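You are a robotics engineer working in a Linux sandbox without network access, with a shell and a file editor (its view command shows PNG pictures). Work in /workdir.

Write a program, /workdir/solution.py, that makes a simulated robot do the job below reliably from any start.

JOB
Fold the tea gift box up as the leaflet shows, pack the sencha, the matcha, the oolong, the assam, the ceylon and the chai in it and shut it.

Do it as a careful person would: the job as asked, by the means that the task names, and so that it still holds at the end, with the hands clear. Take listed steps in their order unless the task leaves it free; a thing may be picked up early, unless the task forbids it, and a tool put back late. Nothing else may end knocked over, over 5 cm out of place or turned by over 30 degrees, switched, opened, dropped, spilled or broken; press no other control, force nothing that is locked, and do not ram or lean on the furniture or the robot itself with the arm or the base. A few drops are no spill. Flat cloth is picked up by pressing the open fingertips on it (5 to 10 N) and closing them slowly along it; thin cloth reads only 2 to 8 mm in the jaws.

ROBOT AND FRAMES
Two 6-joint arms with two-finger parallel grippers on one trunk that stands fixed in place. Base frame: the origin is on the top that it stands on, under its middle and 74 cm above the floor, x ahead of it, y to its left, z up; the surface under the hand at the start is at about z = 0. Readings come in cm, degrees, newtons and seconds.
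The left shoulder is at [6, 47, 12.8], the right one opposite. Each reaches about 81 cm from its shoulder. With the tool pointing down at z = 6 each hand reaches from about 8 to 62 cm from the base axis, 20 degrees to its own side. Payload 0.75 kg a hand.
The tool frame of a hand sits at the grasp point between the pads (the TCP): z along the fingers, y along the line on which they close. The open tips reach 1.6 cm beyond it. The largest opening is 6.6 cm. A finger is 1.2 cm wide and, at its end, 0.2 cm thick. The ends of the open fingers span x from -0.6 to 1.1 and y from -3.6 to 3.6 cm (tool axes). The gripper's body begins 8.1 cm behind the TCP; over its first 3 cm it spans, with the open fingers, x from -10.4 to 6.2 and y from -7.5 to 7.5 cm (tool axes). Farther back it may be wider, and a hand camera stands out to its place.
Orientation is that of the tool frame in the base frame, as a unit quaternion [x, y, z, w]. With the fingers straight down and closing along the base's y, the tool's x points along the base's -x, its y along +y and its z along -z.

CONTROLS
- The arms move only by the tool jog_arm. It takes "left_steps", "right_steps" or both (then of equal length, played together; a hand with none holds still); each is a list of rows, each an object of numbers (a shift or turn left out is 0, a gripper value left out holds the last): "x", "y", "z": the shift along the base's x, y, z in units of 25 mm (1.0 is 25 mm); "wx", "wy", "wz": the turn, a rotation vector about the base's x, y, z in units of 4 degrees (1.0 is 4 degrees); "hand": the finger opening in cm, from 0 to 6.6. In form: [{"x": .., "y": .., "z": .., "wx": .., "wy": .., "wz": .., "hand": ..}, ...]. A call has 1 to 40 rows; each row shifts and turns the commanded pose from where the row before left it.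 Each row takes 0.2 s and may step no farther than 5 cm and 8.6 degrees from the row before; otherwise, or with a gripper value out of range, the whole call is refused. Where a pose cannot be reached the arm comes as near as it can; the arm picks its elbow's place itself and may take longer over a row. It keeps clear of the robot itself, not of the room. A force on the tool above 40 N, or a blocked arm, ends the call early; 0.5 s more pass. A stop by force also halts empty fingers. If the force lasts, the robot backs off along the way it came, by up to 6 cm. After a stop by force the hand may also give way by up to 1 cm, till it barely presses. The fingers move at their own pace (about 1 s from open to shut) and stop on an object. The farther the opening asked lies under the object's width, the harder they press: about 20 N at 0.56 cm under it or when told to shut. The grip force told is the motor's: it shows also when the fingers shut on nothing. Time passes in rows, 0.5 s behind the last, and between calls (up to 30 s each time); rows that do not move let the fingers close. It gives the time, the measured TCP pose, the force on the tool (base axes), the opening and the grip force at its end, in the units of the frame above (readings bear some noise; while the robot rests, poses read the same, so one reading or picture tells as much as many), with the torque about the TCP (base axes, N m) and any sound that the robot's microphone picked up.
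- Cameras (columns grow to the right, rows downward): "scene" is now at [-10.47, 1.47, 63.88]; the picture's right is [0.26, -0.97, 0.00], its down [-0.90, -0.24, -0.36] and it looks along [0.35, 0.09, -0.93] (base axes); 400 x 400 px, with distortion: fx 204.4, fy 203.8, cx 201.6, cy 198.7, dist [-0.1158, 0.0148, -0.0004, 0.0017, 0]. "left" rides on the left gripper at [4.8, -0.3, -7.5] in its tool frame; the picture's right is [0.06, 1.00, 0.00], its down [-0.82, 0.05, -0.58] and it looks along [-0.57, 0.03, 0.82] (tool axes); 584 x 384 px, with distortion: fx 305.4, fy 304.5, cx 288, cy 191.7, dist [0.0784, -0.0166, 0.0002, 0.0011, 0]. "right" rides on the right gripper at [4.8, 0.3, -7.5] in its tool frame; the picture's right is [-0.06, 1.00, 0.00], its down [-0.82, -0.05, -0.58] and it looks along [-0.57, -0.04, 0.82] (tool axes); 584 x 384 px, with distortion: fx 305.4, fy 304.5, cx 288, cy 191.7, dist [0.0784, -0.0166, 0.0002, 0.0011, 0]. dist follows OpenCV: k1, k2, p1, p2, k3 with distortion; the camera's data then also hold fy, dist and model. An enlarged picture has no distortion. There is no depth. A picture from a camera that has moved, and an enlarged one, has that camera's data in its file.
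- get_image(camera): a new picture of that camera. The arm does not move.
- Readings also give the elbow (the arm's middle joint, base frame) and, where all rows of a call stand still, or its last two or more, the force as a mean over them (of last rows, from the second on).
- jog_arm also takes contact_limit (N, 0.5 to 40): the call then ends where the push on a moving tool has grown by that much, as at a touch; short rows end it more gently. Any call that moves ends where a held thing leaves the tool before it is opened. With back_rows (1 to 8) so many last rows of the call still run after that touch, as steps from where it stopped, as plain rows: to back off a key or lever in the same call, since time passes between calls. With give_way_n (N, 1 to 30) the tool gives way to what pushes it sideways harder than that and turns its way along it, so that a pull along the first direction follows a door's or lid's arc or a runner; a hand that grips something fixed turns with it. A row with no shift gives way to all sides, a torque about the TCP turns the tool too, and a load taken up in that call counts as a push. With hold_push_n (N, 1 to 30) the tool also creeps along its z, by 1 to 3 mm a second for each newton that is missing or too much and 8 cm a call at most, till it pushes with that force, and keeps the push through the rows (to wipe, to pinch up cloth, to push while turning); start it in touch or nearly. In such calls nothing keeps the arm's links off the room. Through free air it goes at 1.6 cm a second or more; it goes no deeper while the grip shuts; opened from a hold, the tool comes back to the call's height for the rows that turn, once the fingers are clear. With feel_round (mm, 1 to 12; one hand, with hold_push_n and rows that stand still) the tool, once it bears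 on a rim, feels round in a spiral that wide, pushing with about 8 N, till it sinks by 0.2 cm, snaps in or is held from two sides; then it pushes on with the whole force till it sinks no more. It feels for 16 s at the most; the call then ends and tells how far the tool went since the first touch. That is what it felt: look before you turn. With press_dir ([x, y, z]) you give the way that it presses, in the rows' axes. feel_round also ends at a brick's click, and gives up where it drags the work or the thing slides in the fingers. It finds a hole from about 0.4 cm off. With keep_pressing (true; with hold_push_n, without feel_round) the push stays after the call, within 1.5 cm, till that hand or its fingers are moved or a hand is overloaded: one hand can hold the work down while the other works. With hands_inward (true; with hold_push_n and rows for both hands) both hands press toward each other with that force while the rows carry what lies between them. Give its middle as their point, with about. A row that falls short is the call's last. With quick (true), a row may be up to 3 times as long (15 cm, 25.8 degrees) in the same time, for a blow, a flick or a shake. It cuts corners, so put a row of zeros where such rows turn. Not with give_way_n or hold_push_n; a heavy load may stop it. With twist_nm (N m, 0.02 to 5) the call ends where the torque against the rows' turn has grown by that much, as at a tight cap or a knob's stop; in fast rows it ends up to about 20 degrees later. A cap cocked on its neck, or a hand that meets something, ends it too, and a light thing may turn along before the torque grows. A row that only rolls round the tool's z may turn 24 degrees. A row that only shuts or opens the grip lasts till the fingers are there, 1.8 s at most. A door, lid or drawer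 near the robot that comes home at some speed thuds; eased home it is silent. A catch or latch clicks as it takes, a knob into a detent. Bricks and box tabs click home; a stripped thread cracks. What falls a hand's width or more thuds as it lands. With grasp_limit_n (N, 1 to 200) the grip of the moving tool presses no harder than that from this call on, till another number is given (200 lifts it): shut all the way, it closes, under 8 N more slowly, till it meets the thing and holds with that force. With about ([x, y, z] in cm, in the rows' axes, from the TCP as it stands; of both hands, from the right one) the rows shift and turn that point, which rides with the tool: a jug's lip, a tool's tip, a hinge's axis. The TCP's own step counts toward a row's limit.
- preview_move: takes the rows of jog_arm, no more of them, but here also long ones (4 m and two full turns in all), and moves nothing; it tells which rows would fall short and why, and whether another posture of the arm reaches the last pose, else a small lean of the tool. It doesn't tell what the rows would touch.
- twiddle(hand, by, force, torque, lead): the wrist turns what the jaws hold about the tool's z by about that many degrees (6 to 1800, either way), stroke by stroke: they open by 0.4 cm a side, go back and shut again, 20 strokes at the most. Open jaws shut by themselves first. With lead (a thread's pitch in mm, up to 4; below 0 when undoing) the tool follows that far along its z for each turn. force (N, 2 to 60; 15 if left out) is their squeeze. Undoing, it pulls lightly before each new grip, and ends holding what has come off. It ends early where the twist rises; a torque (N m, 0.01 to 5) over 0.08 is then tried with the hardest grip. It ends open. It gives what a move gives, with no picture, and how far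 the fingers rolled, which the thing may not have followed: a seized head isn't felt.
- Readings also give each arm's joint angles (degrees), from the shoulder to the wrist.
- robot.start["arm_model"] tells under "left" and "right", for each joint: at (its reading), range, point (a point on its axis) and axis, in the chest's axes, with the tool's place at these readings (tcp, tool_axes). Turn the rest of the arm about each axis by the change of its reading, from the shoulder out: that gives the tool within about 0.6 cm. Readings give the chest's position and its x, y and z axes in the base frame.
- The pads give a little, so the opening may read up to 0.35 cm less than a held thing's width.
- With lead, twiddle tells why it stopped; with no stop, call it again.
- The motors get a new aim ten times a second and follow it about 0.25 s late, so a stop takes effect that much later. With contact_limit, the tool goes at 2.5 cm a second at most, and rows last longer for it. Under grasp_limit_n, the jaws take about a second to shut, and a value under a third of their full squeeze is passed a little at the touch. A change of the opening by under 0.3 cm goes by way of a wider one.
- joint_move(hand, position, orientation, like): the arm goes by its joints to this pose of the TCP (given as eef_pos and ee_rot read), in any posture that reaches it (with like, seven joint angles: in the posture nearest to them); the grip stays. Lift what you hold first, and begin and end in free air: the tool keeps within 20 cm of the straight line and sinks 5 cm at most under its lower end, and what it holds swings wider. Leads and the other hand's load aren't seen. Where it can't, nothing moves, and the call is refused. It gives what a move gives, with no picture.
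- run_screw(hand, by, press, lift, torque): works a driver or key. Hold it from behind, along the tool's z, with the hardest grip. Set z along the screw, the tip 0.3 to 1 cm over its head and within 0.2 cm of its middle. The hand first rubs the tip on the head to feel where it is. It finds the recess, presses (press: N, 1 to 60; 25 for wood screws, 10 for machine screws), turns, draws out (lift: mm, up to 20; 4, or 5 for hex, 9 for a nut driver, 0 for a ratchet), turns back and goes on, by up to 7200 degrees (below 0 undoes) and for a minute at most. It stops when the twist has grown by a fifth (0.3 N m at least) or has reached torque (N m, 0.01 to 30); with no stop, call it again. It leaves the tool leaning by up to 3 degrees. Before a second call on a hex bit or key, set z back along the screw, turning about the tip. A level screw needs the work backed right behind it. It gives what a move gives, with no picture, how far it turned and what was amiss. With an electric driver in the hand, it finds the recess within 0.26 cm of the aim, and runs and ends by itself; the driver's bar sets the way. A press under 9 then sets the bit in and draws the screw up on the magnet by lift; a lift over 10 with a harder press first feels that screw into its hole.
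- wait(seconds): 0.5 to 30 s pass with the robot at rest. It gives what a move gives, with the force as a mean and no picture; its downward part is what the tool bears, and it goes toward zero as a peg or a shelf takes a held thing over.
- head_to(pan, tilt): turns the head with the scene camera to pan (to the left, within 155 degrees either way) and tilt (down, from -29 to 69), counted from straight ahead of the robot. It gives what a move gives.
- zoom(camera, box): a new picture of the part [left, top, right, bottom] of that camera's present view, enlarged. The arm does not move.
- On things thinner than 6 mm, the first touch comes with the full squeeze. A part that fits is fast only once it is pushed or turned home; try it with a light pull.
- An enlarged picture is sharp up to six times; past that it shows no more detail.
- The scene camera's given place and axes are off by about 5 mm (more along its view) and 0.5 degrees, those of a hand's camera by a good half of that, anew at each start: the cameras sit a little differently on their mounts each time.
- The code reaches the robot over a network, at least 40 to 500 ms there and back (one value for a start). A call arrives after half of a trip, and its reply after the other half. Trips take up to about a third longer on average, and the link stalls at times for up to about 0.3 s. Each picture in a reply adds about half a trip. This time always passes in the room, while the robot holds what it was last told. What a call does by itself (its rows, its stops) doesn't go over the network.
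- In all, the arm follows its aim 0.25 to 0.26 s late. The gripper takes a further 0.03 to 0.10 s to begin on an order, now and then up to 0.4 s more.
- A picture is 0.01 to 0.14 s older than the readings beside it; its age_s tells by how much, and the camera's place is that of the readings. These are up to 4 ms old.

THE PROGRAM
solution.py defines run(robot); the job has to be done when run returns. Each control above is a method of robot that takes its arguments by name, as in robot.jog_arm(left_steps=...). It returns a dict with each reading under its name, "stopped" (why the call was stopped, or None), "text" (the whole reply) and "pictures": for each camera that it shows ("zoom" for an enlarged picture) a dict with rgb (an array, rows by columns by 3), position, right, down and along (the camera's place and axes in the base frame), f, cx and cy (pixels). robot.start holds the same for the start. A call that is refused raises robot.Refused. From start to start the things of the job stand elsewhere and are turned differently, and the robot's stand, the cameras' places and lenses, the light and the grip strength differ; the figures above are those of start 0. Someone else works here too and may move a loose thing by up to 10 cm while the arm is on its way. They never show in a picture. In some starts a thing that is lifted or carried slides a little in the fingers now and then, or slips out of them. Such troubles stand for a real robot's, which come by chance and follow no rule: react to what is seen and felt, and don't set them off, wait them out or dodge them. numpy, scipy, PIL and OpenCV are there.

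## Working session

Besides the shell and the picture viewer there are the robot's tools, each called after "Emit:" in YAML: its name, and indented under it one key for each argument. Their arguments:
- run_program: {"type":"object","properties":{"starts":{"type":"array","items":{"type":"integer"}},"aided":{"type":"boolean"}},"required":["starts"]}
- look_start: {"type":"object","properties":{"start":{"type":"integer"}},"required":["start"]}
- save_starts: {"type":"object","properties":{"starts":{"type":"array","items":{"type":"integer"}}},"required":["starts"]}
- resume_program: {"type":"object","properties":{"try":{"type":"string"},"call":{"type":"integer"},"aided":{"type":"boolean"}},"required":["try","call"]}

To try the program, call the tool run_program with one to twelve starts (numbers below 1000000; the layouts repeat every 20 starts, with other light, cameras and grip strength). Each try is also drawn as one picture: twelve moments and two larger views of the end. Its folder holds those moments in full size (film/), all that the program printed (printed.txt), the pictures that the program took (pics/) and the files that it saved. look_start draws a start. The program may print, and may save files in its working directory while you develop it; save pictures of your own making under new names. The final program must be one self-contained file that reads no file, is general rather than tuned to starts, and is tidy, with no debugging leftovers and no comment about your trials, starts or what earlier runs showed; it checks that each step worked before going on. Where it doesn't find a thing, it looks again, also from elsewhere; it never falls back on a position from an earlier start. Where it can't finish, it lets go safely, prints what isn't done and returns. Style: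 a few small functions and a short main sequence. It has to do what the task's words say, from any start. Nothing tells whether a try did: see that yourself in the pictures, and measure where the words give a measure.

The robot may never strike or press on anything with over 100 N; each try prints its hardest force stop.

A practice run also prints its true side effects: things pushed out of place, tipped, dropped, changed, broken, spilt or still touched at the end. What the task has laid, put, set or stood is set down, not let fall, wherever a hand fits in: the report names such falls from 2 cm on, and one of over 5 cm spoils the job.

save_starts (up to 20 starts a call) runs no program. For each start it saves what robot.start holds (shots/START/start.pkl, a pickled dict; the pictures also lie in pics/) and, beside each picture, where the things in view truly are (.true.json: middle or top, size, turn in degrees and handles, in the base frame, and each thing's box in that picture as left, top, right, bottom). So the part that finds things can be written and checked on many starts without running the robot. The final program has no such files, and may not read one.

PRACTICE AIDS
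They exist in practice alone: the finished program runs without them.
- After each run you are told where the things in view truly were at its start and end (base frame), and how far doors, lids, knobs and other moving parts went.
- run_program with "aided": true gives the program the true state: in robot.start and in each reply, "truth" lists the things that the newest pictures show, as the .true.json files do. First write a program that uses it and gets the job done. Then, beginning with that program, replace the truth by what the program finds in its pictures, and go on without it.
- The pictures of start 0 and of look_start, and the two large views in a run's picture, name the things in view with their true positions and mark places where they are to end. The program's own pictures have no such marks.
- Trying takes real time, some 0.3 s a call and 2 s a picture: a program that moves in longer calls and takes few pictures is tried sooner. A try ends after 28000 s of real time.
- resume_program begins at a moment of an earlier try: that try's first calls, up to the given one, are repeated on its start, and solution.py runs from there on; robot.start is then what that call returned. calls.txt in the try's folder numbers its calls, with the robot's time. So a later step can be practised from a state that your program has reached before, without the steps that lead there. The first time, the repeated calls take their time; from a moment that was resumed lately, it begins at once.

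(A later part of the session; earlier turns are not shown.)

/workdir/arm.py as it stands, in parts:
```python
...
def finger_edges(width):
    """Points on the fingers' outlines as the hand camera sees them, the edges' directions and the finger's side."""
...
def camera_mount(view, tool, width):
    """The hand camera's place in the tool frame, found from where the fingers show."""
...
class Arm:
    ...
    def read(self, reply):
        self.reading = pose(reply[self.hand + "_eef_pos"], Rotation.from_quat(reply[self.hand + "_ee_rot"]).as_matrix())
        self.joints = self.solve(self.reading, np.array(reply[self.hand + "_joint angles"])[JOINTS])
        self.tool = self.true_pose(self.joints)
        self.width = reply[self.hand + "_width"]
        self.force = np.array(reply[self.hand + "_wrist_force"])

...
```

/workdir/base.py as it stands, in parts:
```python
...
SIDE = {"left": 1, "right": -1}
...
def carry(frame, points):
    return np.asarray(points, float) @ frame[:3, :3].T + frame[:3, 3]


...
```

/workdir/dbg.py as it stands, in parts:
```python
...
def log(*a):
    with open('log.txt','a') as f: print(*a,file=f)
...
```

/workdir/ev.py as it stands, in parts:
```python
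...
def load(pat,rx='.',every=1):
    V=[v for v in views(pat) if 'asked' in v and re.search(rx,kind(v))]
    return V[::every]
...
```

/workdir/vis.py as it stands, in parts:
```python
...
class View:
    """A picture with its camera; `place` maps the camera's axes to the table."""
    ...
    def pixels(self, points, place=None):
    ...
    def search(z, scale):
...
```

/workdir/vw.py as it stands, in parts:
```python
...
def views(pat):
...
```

View /tmp/m0.png

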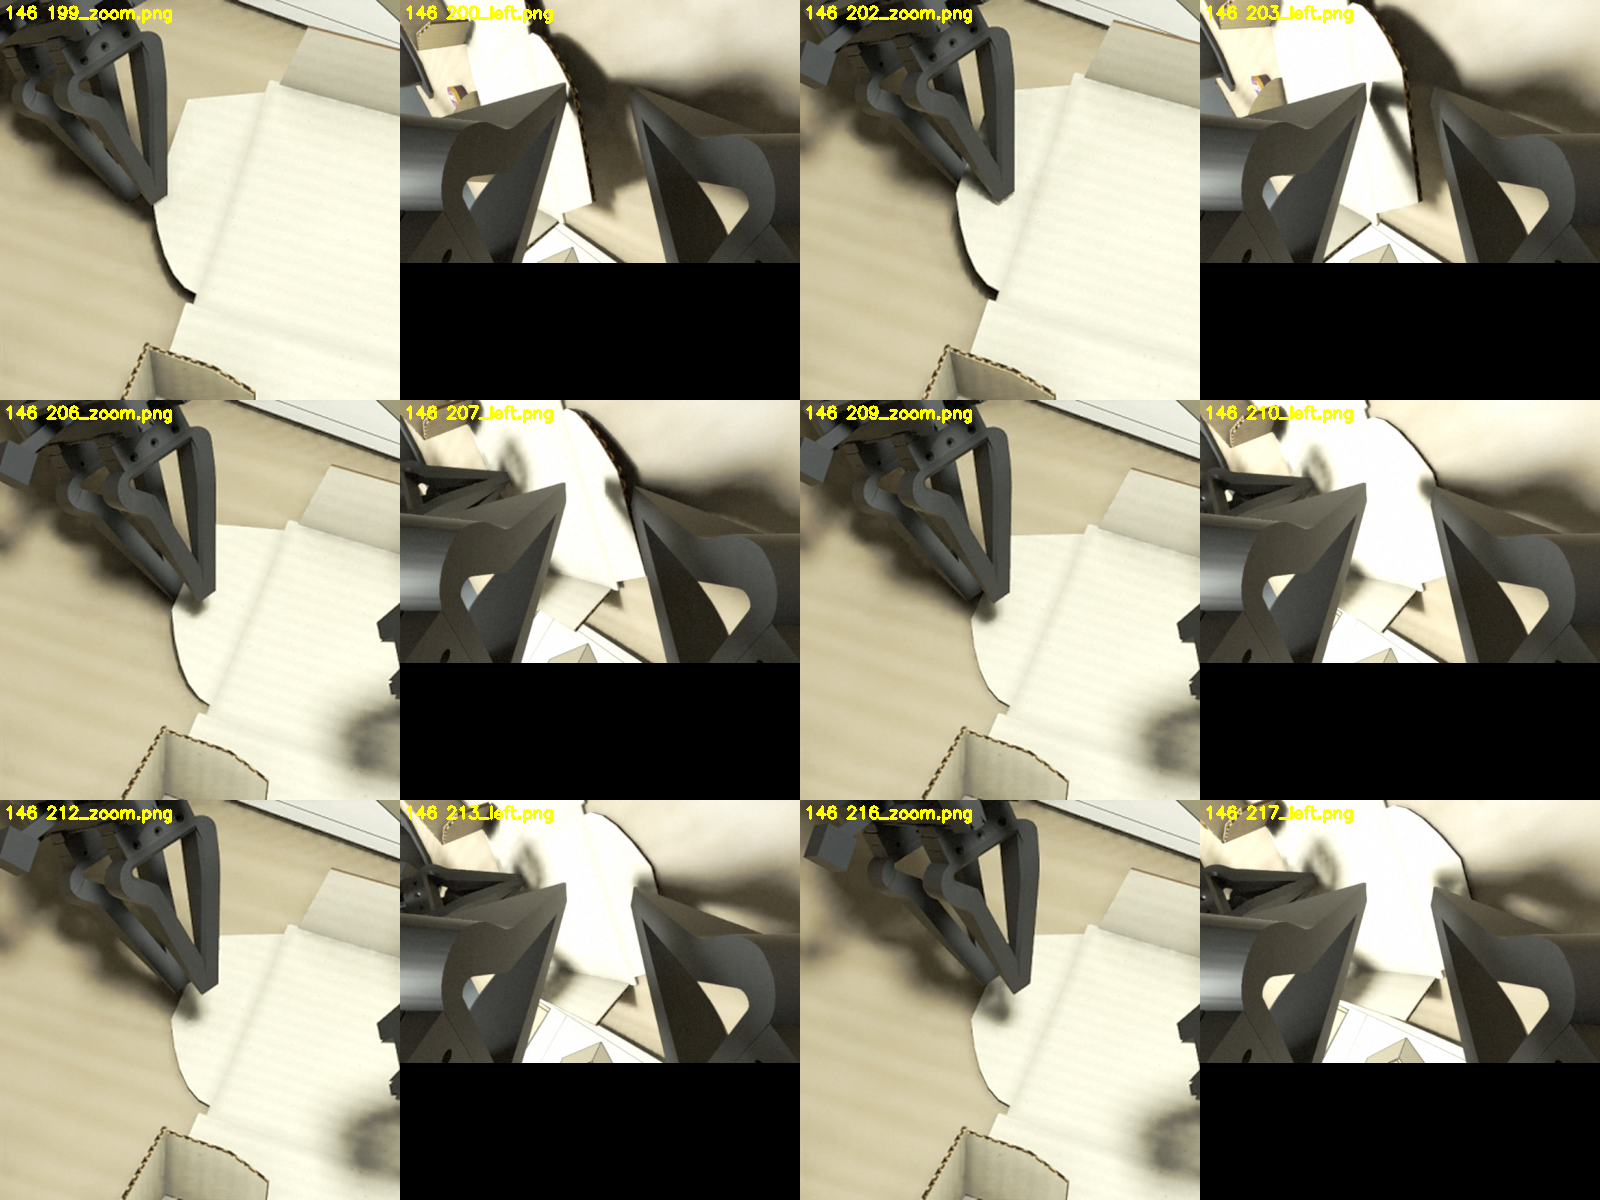

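```bash
cd /workdir && cat > /tmp/pins.py <<'EOF'
import glob,re
for d in sorted(glob.glob('runs/086_*')+glob.glob('runs/083_*')+glob.glob('runs/077_*')+glob.glob('runs/075_*')):
    sec=None; out={}; lifts=0; rim=''; touch=[]
    for l in open(d+'/log.txt'):
        if l.startswith('=='):
            sec=' '.join(l.split()[1:3]); lifts+=l.startswith('== lift_ear')
        for m in re.finditer(r'([lr]) ([-\d.]+),([-\d.]+),([-\d.]+) e \S+ F (\S+),(\S+),([-\d]+)',l):
            h,x,y,z,fz=m[1],float(m[2]),float(m[3]),float(m[4]),float(m[7])
            if h=='l' and fz>11 and z<1: out[sec]=(z,fz)
        if sec=='raise_front left':
            m=re.search(r' l -[89]\.\d,\S+,1[01]\.\d .*\|(.*)',l)
            if m: rim=' '.join(re.findall(r'(?:rim|inner)=\d+',m[1]))
    print(d[5:],lifts,' '.join(f"{k.split('_')[-1][:4]}:{v[0]:.1f}/{v[1]:.0f}" for k,v in out.items() if k.endswith('right')),rim)
EOF
python3 /tmp/pins.py; sed -n '/== lift_ear/,/== straighten/p' runs/086_start150/log.txt | cut -c1-170
```

```text
075_start20 2 side:0.2/28 ear :0.4/28 ear :0.2/25 wing:0.3/18 rim=37
075_start21 1 side:0.2/23 ear :0.4/24 ear :0.2/23 wing:0.4/18 rim=37
075_start22 1 side:0.3/20 ear :0.5/20 ear :0.2/22 wing:0.6/18 rim=38
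075_start23 1 side:0.3/21 ear :0.5/20 ear :0.2/17 wing:0.6/16 rim=37
075_start24 1 side:0.3/24 ear :0.4/21 ear :0.2/25 wing:0.6/18 rim=35
075_start25 1 side:0.2/24 ear :0.5/25 ear :0.2/21 wing:0.3/17 inner=1 rim=37
075_start26 1 side:0.2/24 ear :0.4/26 ear :0.2/17 wing:0.4/19 rim=38
075_start28 1 side:0.2/22 ear :0.4/20 ear :0.2/19 wing:0.4/15 rim=38
075_start32 1 side:0.3/22 ear :0.5/26 ear :0.2/18 wing:0.4/18 rim=37
075_start33 1 side:0.2/23 ear :0.4/22 ear :0.2/16 wing:0.4/16 rim=37
075_start35 1 side:0.3/23 ear :0.6/27 ear :0.2/20 wing:0.5/19 rim=37
075_start38 1 side:0.3/26 ear :0.4/28 ear :0.3/16 wing:0.4/18 rim=39
077_start112 2 side:0.2/26 ear :0.4/21 ear :0.2/21 wing:0.2/18 inner=2 rim=37
077_start113 2 side:0.2/22 ear :0.4/21 ear :0.2/22 wing:0.3/21 rim=36
077_start114 1 side:0.2/24 ear :0.4/26 ear :0.2/21 wing:0.4/21 rim=38
077_start115 1 side:-0.1/19 ear :0.2/21 ear :-0.2/18 wing:0.1/15 inner=7 rim=28
077_start116 1 side:0.3/30 ear :0.5/25 ear :0.2/23 wing:0.5/20 rim=36
077_start117 1 side:0.2/21 ear :0.5/23 ear :0.2/21 wing:0.4/19 rim=37
077_start118 1 side:0.2/24 ear :0.4/26 ear :0.2/17 wing:0.5/17 rim=37
077_start119 1 side:0.2/24 ear :0.3/21 ear :0.3/17 wing:0.4/19 rim=37
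077_start120 2 side:0.2/26 ear :0.4/26 ear :0.2/19 wing:0.4/17 rim=37
077_start121 1 side:0.3/27 ear :0.4/24 ear :0.2/21 wing:0.4/20 rim=38
077_start131 2 side:0.3/23 ear :0.4/23 ear :0.3/17 wing:0.4/17 rim=37
077_start135 1 side:0.3/26 ear :0.6/23 ear :0.2/18 wing:0.5/20 rim=36
083_start112 1 side:0.3/24 ear :0.5/22 ear :0.2/16 wing:0.4/21 rim=36
083_start122 2 side:0.3/23 ear :0.5/20 ear :0.2/18 wing:0.3/19 rim=37
083_start123 1 side:0.2/21 ear :0.4/23 ear :0.2/17 wing:0.4/18 rim=38
083_start124 1 side:0.2/26 ear :0.4/20 ear :0.2/19 wing:0.4/20 rim=37
083_start125 2 side:-0.1/25 ear :0.1/21 wing:-0.1/15 rim=32
083_start126 1 side:0.2/23 ear :0.4/24 ear :0.2/16 wing:0.3/18 rim=38
083_start127 1 side:0.3/24 ear :0.6/25 ear :0.2/24 wing:0.6/19 rim=37
083_start128 1 side:0.2/24 ear :0.4/23 ear :0.2/20 wing:0.4/24 rim=36
083_start129 4 side:-0.1/19 ear :0.1/22 ear :-0.1/13 wing:-0.0/15 rim=35
083_start130 1 side:0.2/27 ear :0.5/23 ear :0.2/25 wing:0.4/20 rim=37
083_start132 1 side:0.3/23 ear :0.5/24 ear :0.2/20 wing:0.4/21 rim=38
083_start133 1 side:0.2/23 ear :0.4/24 ear :0.2/18 wing:0.4/19 rim=36
086_start142 1 side:0.2/21 ear :0.4/19 ear :0.2/15 wing:0.4/22 rim=36
086_start143 1 side:0.2/27 ear :0.5/22 ear :0.2/13 wing:0.5/19 rim=38
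086_start144 1 side:0.3/25 ear :0.4/23 ear :0.3/25 wing:0.5/18 rim=39
086_start145 1 side:0.2/22 ear :0.4/26 ear :0.2/26 wing:0.4/18 rim=38
086_start146 1 side:0.2/24 ear :0.4/22 ear :0.2/23 wing:0.4/19 rim=37
086_start147 1 side:0.2/29 ear :0.5/27 ear :0.2/15 wing:0.4/16 rim=34
086_start148 2 side:0.2/25 ear :0.5/24 ear :0.2/17 wing:0.5/18 rim=40
086_start149 1 side:0.2/28 ear :0.4/25 ear :0.2/21 wing:0.5/19 rim=36
086_start150 4 side:-0.2/19 ear :0.0/20 inner=31 rim=1
086_start151 1 side:0.3/24 ear :0.4/24 ear :0.3/19 wing:0.5/17 rim=37
086_start152 1 side:0.2/25 ear :0.4/26 ear :0.2/20 wing:0.4/20 rim=37
086_start153 1 side:0.2/28 ear :0.4/24 ear :0.2/23 wing:0.4/16 rim=38
== lift_ear left #11
#12 24s  r 3.4,-3.2,0.3 e -0.1,-0.2,-0.0 F 2,5,20 | l 9.3,9.6,2.0 e -0.0,0.1,-0.1 F 1,-1,3 | 
#13 25s  r 3.4,-3.2,0.3 e -0.1,-0.2,-0.0 F 0,2,24 | 
#14 cal left shift -0.1,0.3,-0.1,0.4,-0.1,-0.3 stray -0.1,0.0,-0.0,0.0,0.0,-0.1
#15 28s  l 9.2,9.6,0.8 e -0.0,0.1,-0.2 F 1,-0,3 | 
#16 30s  l 8.0,8.0,1.1 e -0.9,-1.0,0.1 F -4,3,1 | 
#17 35s  l 4.3,6.1,3.1 e -3.0,-1.6,-0.5 F 1,-0,-4 | 
#18 38s  l 11.2,12.8,2.7 e 0.2,-0.2,0.0 F -4,2,2 w3.2 | 
#19 look  | off  | unseen 
== lift_ear left #19
#20 42s  l 9.0,9.5,2.0 e -0.3,-0.1,-0.1 F 1,-1,3 | 
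#21 cal left shift -0.0,-0.0,-0.0,-0.1,0.1,-0.1 stray -0.0,0.0,-0.0,-0.0,0.1,-0.1
#22 45s  l 8.9,9.4,0.9 e -0.3,-0.1,-0.1 F 0,-0,2 | 
#23 47s  l 7.9,8.0,1.2 e -1.1,-1.0,0.1 F -3,4,1 | 
#24 52s  l 4.3,6.0,3.2 e -2.8,-1.7,-0.3 F 4,-6,-2 | 
#25 54s  l 11.1,13.0,2.6 e 0.1,0.0,0.0 F -5,2,1 w3.2 | 
#26 look  | off  | unseen 
== lift_ear left #26
#27 58s  l 9.1,9.5,2.0 e -0.2,-0.0,-0.1 F -0,0,4 | 
#28 cal left shift -0.0,0.0,0.0,-0.0,-0.1,0.1 stray -0.0,0.0,-0.0,-0.1,-0.0,-0.0
#29 61s  l 9.1,9.5,0.9 e -0.2,-0.0,-0.1 F 1,-0,4 | 
#30 63s  l 7.9,7.9,1.1 e -1.1,-1.1,0.1 F -3,4,1 | 
#31 68s  l 4.3,5.7,3.4 e -2.9,-1.9,-0.2 F 3,-4,-3 | 
#32 71s  l 11.0,12.9,2.8 e -0.0,-0.1,0.1 F -4,1,-0 w3.2 | 
#33 look  | off  | unseen 
!! wedge_side left: the left back ear panel won't fold
== back_off left #33
#34 74s  l 14.8,16.8,7.8 e -0.0,0.1,-0.1 F 1,0,-5 w5.2 | 
#35 77s  r 4.4,-6.4,6.7 e 0.1,-0.4,-0.4 F 3,8,-2 w3.2 | y=7.2 yaw=1
#36 80s  l 7.9,26.4,12.0 e 0.1,0.1,0.0 F 5,-2,-0 w5.2 | r 7.7,-31.8,12.3 e -0.4,-0.0,0.3 F 4,4,0 w3.2 | 
#39 look  | off LS=-3 | unseen 
== wedge_side left #39
== lift_ear left #39
#40 88s  r 3.3,-3.0,0.3 e -0.2,0.0,-0.0 F -2,-2,24 | l 9.1,9.7,1.5 e -0.2,0.1,-0.6 F 1,-0,3 | y=7.4
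#41 cal left shift -0.0,-0.0,0.0,-0.1,0.1,0.1 stray -0.0,-0.0,-0.0,-0.1,0.1,0.0
#42 91s  l 9.1,9.6,0.7 e -0.2,0.1,-0.4 F 0,3,9 | 
#43 93s  l 8.9,9.1,0.7 e -0.1,0.1,-0.4 F 1,13,5 | 
#44 98s  l 8.0,8.7,3.4 e -0.0,-0.2,-0.5 F 11,13,2 | y=7.2 LBE=31 LS=10
#45 101s  l 11.0,13.1,2.2 e 0.0,0.1,-0.4 F -4,2,1 w3.2 | LBE=10 LS=0
#46 look  | off  | unseen 
#47 103s  l 11.1,13.0,2.3 e 0.1,0.0,-0.3 F 3,-1,0 w3.2 | 
#48 cal left shift -0.1,0.0,-0.0,0.4,-0.1,-0.2 stray -0.1,0.0,-0.0,0.1,-0.0,-0.1
#49 108s  l 5.6,11.0,0.8 e 0.6,0.3,-0.4 F 9,-0,-2 w3.2 | LBE=25 LS=6
#50 115s  l 1.0,7.4,3.6 e 0.3,0.4,-0.6 F -1,7,-1 w3.2 | LS=84 LBE=12
#51 117s  l 2.4,9.9,8.2 e -0.0,0.1,-0.3 F 1,-1,-4 w3.2 | LS=45
#52 look  | off LS=-2 | unseen 
== straighten_ear left #52
```

```bash
cd /workdir && cat > /tmp/mounts.py <<'EOF'
import glob,pickle,sys,json
sys.path.insert(0,'/workdir')
import numpy as np
np.set_printoptions(precision=2,suppress=True,linewidth=200)
for d in sorted(glob.glob('runs/086_*')+glob.glob('runs/083_*')+glob.glob('runs/077_*')):
    S=pickle.load(open(d+'/snaps.pkl','rb')); k=max(x for x in S if x<=60)
    _,arms,_,_=pickle.loads(S[k])
    print(d[5:],'*' if d[-3:] in('115','125','129','150') else ' ',*[f"{h[0]} {arms[h]['mount'][:3,3]} dz {arms[h]['bias'][8]:.2f}" for h in arms])
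EOF
python3 /tmp/mounts.py
```

```text
077_start112   l [ 5.4  -0.23 -8.01] dz -0.09 r [ 4.83  0.58 -7.57] dz -0.15
077_start113   l [ 4.68 -0.29 -7.45] dz -0.07 r [ 4.58  0.46 -7.45] dz -0.17
077_start114   l [ 4.36 -0.29 -7.36] dz -0.02 r [ 4.97  0.05 -8.22] dz 0.01
077_start115 * l [ 5.08 -0.69 -8.04] dz -0.26 r [ 4.72 -0.06 -7.63] dz -0.05
077_start116   l [ 4.83 -0.33 -7.61] dz -0.01 r [ 4.57  0.29 -7.43] dz 0.00
077_start117   l [ 4.87 -0.39 -7.52] dz 0.06 r [ 4.54  0.4  -7.72] dz -0.14
077_start118   l [ 5.19 -0.52 -7.72] dz 0.07 r [ 4.65  0.3  -7.49] dz -0.04
077_start119   l [ 5.07 -0.51 -7.73] dz 0.11 r [ 4.95  0.34 -7.51] dz -0.13
077_start120   l [ 4.93 -0.13 -7.46] dz -0.04 r [ 4.83  0.29 -7.27] dz -0.11
077_start121   l [ 4.97 -0.06 -7.56] dz 0.03 r [ 4.66  0.23 -7.49] dz -0.14
077_start131   l [ 4.51  0.02 -7.32] dz 0.03 r [ 5.    0.2  -7.58] dz -0.10
077_start135   l [ 4.71 -0.33 -6.83] dz -0.01 r [ 4.88  0.04 -7.3 ] dz -0.04
083_start112   l [ 5.4  -0.23 -8.01] dz -0.01 r [ 4.83  0.58 -7.57] dz -0.16
083_start122   l [ 4.84 -0.05 -7.35] dz -0.05 r [ 5.05  0.32 -7.44] dz -0.07
083_start123   l [ 4.76 -0.28 -7.24] dz 0.08 r [ 4.97  0.5  -7.37] dz -0.06
083_start124   l [ 5.13 -0.36 -7.83] dz -0.02 r [ 4.52  0.3  -7.18] dz -0.03
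083_start125 * l [ 4.19 -0.17 -7.17] dz -0.18 r [ 4.57  0.61 -7.13] dz -0.07
083_start126   l [ 4.68  0.07 -7.45] dz 0.08 r [ 4.91  0.3  -7.84] dz -0.14
083_start127   l [ 4.49 -0.25 -7.67] dz -0.01 r [ 4.51  0.31 -7.49] dz -0.09
083_start128   l [ 4.65 -0.06 -7.35] dz -0.01 r [ 5.22  0.4  -8.21] dz -0.08
083_start129 * l [ 4.57 -0.29 -7.48] dz -0.33 r [ 4.96  0.33 -7.64] dz 0.00
083_start130   l [ 4.61 -0.22 -7.44] dz -0.10 r [ 4.5   0.18 -7.42] dz -0.06
083_start132   l [ 4.93 -0.22 -7.76] dz 0.11 r [ 4.72  0.54 -7.73] dz -0.11
083_start133   l [ 4.41 -0.16 -7.23] dz 0.05 r [ 4.89  0.25 -7.82] dz -0.02
086_start142   l [ 4.71 -0.41 -8.09] dz 0.04 r [ 4.54  0.1  -7.32] dz -0.04
086_start143   l [ 4.43 -0.12 -7.55] dz 0.06 r [ 4.66  0.39 -7.46] dz -0.09
086_start144   l [ 4.66  0.1  -7.39] dz -0.07 r [ 5.19  0.21 -8.22] dz -0.15
086_start145   l [ 4.58 -0.22 -7.81] dz 0.06 r [ 4.7   0.1  -7.39] dz -0.17
086_start146   l [ 4.77 -0.32 -7.83] dz 0.06 r [ 4.78  0.38 -7.8 ] dz -0.04
086_start147   l [ 4.92  0.14 -7.58] dz 0.07 r [ 4.46  0.5  -7.16] dz 0.03
086_start148   l [ 4.42 -0.29 -7.32] dz -0.14 r [ 5.    0.43 -7.52] dz -0.06
086_start149   l [ 4.68 -0.5  -7.17] dz -0.03 r [ 4.66  0.12 -7.76] dz -0.13
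086_start150 * l [ 5.15  0.19 -8.54] dz -0.49 r [ 4.68  0.5  -7.26] dz -0.09
086_start151   l [ 4.66 -0.12 -7.31] dz 0.00 r [ 4.62  0.04 -7.33] dz -0.05
086_start152   l [ 4.99 -0.07 -7.76] dz -0.07 r [ 4.77  0.19 -7.58] dz -0.14
086_start153   l [ 5.04 -0.55 -7.62] dz 0.00 r [ 4.73  0.1  -7.18] dz -0.04
```

```bash
cd /workdir && ls runs/086_start150/pics | head -12; cat runs/086_start150/pics/$(ls runs/086_start150/pics | grep json | head -1) | head -c 600; echo; sed -n 95,125p vis.py; cat > /tmp/mo.py <<'EOF'
import glob,pickle,sys
sys.path.insert(0,'/workdir')
src=''.join(open(f'/workdir/{f}.py').read() for f in 'base vis see find tins arm'.split()); exec(src)
np.set_printoptions(precision=2,suppress=True,linewidth=200)
T=[]
for d in ['077_start115','083_start125','083_start129','086_start150','086_start142','086_start146']:
    V=pickle.load(open(f'runs/{d}/views.pkl','rb'))
    v=[v for v in V if v['kind']=='left'][1]
    view=View.__new__(View); view.__dict__.update(rgb=v['rgb'],place=v['place'],lens=v['lens'],dist=v['dist'])
    tool,w=v['tools']['left']; pts,_,_=finger_edges(w)
    im=cv2.resize((255*(v['rgb']/255.)**.6).astype(np.uint8)[...,::-1].copy(),None,fx=1.3,fy=1.3)
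    for p in view.pixels(carry(tool,pts),v['place']): cv2.circle(im,tuple(np.rint(p*1.3).astype(int)),1,(0,0,255),-1)
    cv2.putText(im,d,(4,18),0,.6,(0,255,255),2); T.append(im[60:400])
cv2.imwrite('/tmp/m0.png',np.vstack([np.hstack(T[i:i+2]) for i in range(0,6,2)]))
EOF
python3 /tmp/mo.py
```

```text
000_left.json
000_left.png
000_right.json
000_right.png
000_scene.json
000_scene.png
002_zoom.json
002_zoom.png
005_left.json
005_left.png
006_right.json
006_right.png
{"position": [28.74, 44.94, 38.32], "right": [-0.0602, 0.9982, 0.0013], "down": [0.8231, 0.0489, 0.5657], "along": [0.5646, 0.0352, -0.8246], "f": 305.4, "cx": 288.0, "cy": 191.7, "fy": 304.5, "dist": [0.0784, -0.0166, 0.0002, 0.0011, 0], "model": "radial", "age_s": 0.035}
        axes = Rotation.from_matrix(np.column_stack([picture[k] for k in ("right", "down", "along")])).as_matrix()
        self.place = shift @ pose(picture["position"], axes)
        self.lens = np.array([[picture["f"], 0, picture["cx"]], [0, picture.get("fy", picture["f"]), picture["cy"]],
                              [0, 0, 1]], float)
        self.dist = np.array(picture.get("dist", np.zeros(5)), float)
        grey = cv2.GaussianBlur(self.rgb.astype(np.float32) @ np.float32([0.2, 0.35, 0.45]), (0, 0), 0.7)
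        self.light = grey / np.percentile(grey, 95)
        red, green, blue = cv2.split(np.log(cv2.GaussianBlur(self.rgb.astype(np.float32), (0, 0), 0.7) + 6))
        self.tones = 0.3 * green + 1.6 * (blue - red)  # mostly the hue, which shadows hardly change
        dark = cv2.morphologyEx((self.light < 0.2).astype(np.uint8), cv2.MORPH_OPEN, np.ones((9, 9), np.uint8))
        self.clear = cv2.erode(1 - dark, np.ones((7, 7), np.uint8), borderValue=0).astype(np.float32)

    def pixels(self, points, place=None):
        p = carry(np.linalg.inv(self.place if place is None else place), points)
        xy = np.clip(p[..., :2] / np.maximum(p[..., 2:], 0.1), -1.6, 1.6)
        x, y, r2 = xy[..., 0], xy[..., 1], (xy ** 2).sum(-1)
        k1, k2, p1, p2, k3 = self.dist
        scale = 1 + r2 * (k1 + r2 * (k2 + r2 * k3))
        bent = np.stack([x * scale + 2 * p1 * x * y + p2 * (r2 + 2 * x * x),
                         y * scale + p1 * (r2 + 2 * y * y) + 2 * p2 * x * y], -1)
        return bent * np.diag(self.lens)[:2] + self.lens[:2, 2]

    def on_plane(self, pixels, height):
        xy = cv2.undistortPoints(np.array(pixels, float).reshape(-1, 1, 2), self.lens, self.dist)[:, 0]
        rays = np.column_stack([xy, np.ones(len(xy))]) @ self.place[:3, :3].T
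        return self.place[:3, 3] + rays * (height - self.place[2, 3]) / rays[:, 2:]


def sample(image, pixels):
    return map_coordinates(image, [pixels[..., 1], pixels[..., 0]], order=1, cval=0.0)
```

View /tmp/m0.png

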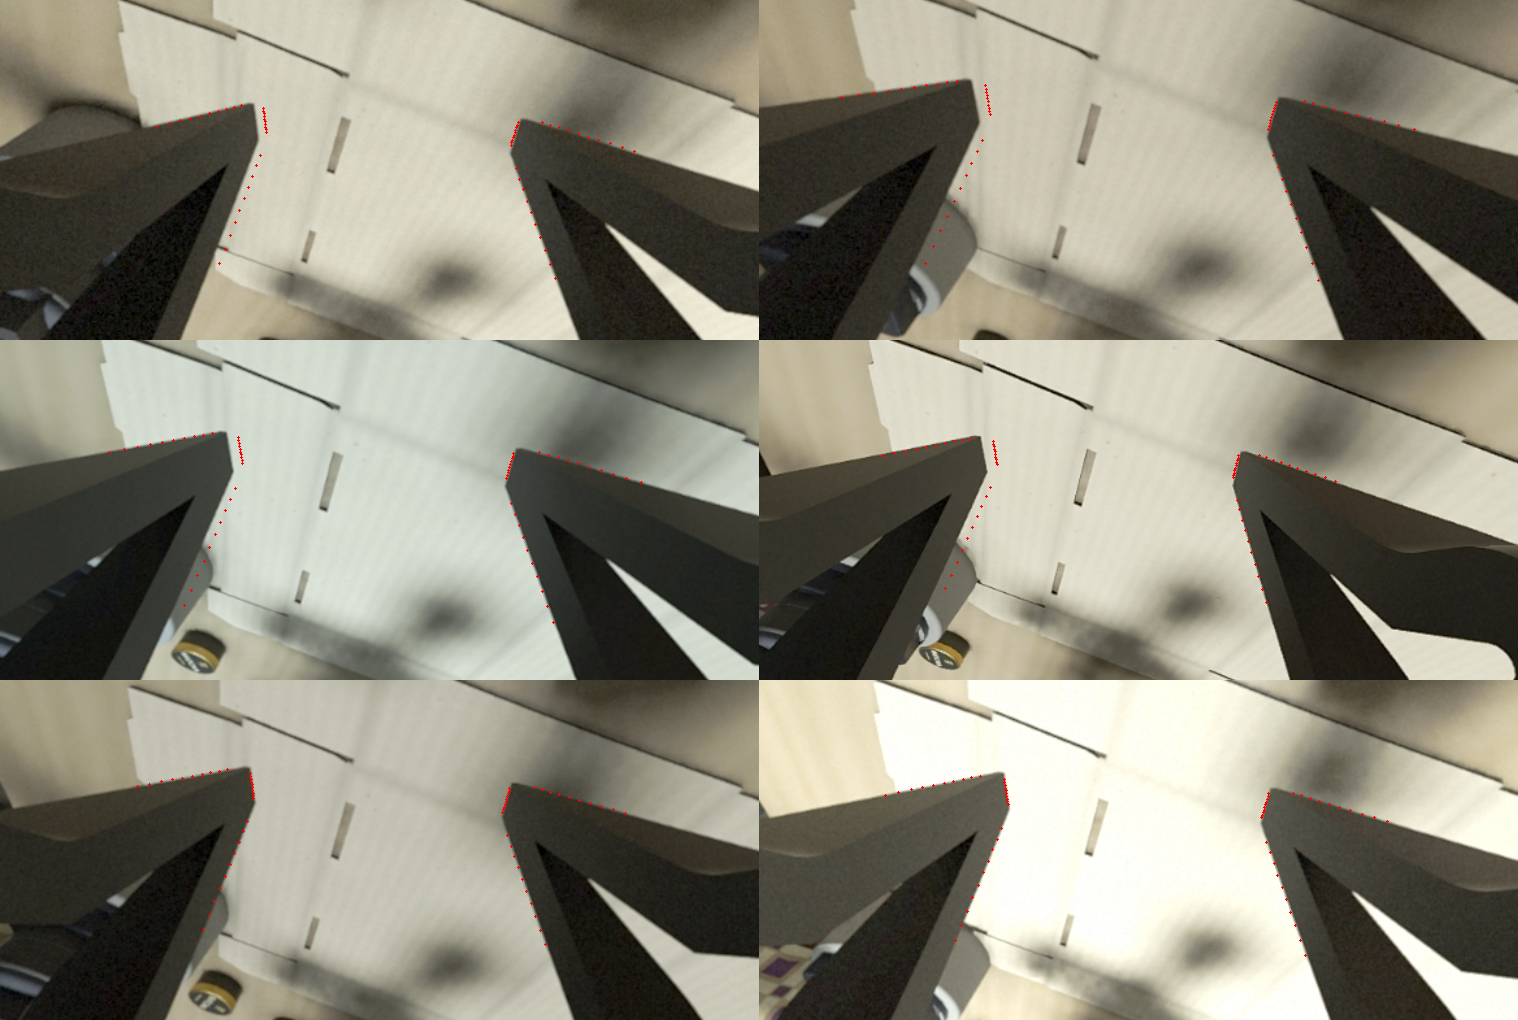

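```bash
cd /workdir && cat > /tmp/mo2.py <<'EOF'
import glob,pickle,sys,json
src=''.join(open(f'/workdir/{f}.py').read() for f in 'base vis see find tins arm'.split()); exec(src)
np.set_printoptions(precision=2,suppress=True,linewidth=200)
def mk(v,place):
    view=View(dict(rgb=v['rgb'],position=place[:3,3],right=place[:3,0],down=place[:3,1],along=place[:3,2],f=v['lens'][0,0],fy=v['lens'][1,1],cx=v['lens'][0,2],cy=v['lens'][1,2],dist=v['dist'])); return view
R={h:[] for h in SIDE}
for d in sorted(glob.glob('runs/086_*')+glob.glob('runs/083_*')+glob.glob('runs/077_*')+glob.glob('runs/075_*')):
    V=pickle.load(open(f'{d}/views.pkl','rb'))
    for h in SIDE:
        vs=[v for v in V if v['kind']==h][:3]; M=[]
        for v in vs:
            tool,w=v['tools'][h]; m0=np.linalg.inv(tool)@v['place']; nom=m0.copy(); nom[:3,3]=(4.8,-0.3*SIDE[h],-7.5)
            M.append(camera_mount(mk(v,nom),np.eye(4),w)[:3,3])
        M=np.array(M); med=np.median(M,0); e=np.linalg.norm(np.vstack([m0[:3,3],M])-med,axis=1); R[h].append(e)
        if e.max()>.08: print(d,h,e)
for h in SIDE: print(h,np.max(R[h],0),np.mean(R[h],0))
EOF
python3 /tmp/mo2.py
```

```text
runs/075_start20 left [0.01 0.   0.02 0.4 ]
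runs/075_start20 right [0.01 0.   0.01 0.71]
runs/075_start21 right [0.01 0.   0.03 0.4 ]
runs/075_start22 left [0.02 0.01 0.01 0.53]
runs/075_start23 right [0.   0.   0.01 0.38]
runs/075_start24 left [0.02 0.   0.02 0.55]
runs/075_start24 right [0.   0.   0.   0.19]
runs/075_start25 left [0.01 0.03 0.03 0.38]
runs/075_start25 right [0.02 0.01 0.01 0.55]
runs/075_start26 left [0.02 0.   0.01 0.68]
runs/075_start26 right [0.03 0.   0.04 0.43]
runs/075_start32 left [0.01 0.   0.02 0.72]
runs/075_start32 right [0.01 0.   0.01 0.49]
runs/075_start33 left [0.01 0.   0.01 0.63]
runs/075_start35 right [0.02 0.03 0.   0.84]
runs/075_start38 right [0.01 0.   0.01 0.55]
runs/077_start112 left [0.01 0.01 0.02 0.49]
runs/077_start112 right [0.01 0.   0.   0.26]
runs/077_start113 left [0.03 0.01 0.01 0.42]
runs/077_start113 right [0.01 0.01 0.01 0.33]
runs/077_start114 left [0.06 0.   0.02 0.68]
runs/077_start114 right [0.   0.   0.   0.21]
runs/077_start115 left [0.43 0.   0.02 0.08]
runs/077_start115 right [0.02 0.02 0.   0.35]
runs/077_start116 right [0.03 0.   0.05 0.22]
runs/077_start117 left [0.09 0.02 0.01 0.36]
runs/077_start117 right [0.02 0.   0.03 0.39]
runs/077_start118 right [0.   0.   0.   0.28]
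runs/077_start119 right [0.   0.01 0.   0.42]
runs/077_start120 right [0.   0.   0.   0.42]
runs/077_start121 right [0.   0.01 0.   0.46]
runs/083_start112 right [0.01 0.   0.   0.24]
runs/083_start122 left [0.02 0.02 0.   0.09]
runs/083_start122 right [0.   0.   0.   0.39]
runs/083_start123 right [0.01 0.   0.   0.58]
runs/083_start124 left [0.02 0.   0.02 0.49]
runs/083_start124 right [0.   0.01 0.06 0.33]
runs/083_start125 left [0.45 0.02 0.01 0.01]
runs/083_start125 right [0.02 0.   0.01 0.57]
runs/083_start126 right [0.02 0.01 0.   0.49]
runs/083_start127 left [0.01 0.   0.02 0.41]
runs/083_start127 right [0.02 0.02 0.   0.54]
runs/083_start128 right [0.02 0.01 0.   0.5 ]
runs/083_start129 left [0.44 0.03 0.01 0.01]
runs/083_start130 right [0.01 0.   0.02 0.42]
runs/083_start132 left [0.02 0.   0.01 0.69]
runs/083_start132 right [0.02 0.   0.04 0.32]
runs/083_start133 right [0.02 0.03 0.01 0.51]
runs/086_start142 right [0.01 0.   0.01 0.34]
runs/086_start143 right [0.03 0.   0.04 0.28]
runs/086_start144 left [0.01 0.   0.02 0.4 ]
runs/086_start144 right [0.02 0.   0.03 0.33]
runs/086_start145 right [0.   0.   0.01 0.32]
runs/086_start146 right [0.02 0.   0.03 0.36]
runs/086_start147 right [0.01 0.   0.   0.71]
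runs/086_start148 left [0.01 0.   0.02 0.59]
runs/086_start148 right [0.01 0.   0.01 0.32]
runs/086_start149 left [0.02 0.   0.03 0.29]
runs/086_start149 right [0.01 0.   0.01 0.41]
runs/086_start150 left [0.56 0.01 0.01 0.  ]
runs/086_start150 right [0.01 0.   0.02 0.56]
runs/086_start152 right [0.01 0.   0.04 0.37]
runs/086_start153 left [0.01 0.01 0.01 0.57]
runs/086_start153 right [0.01 0.02 0.01 0.43]
left [0.56 0.03 0.03 0.72] [0.06 0.01 0.01 0.21]
right [0.03 0.03 0.06 0.84] [0.01 0.01 0.01 0.36]
```

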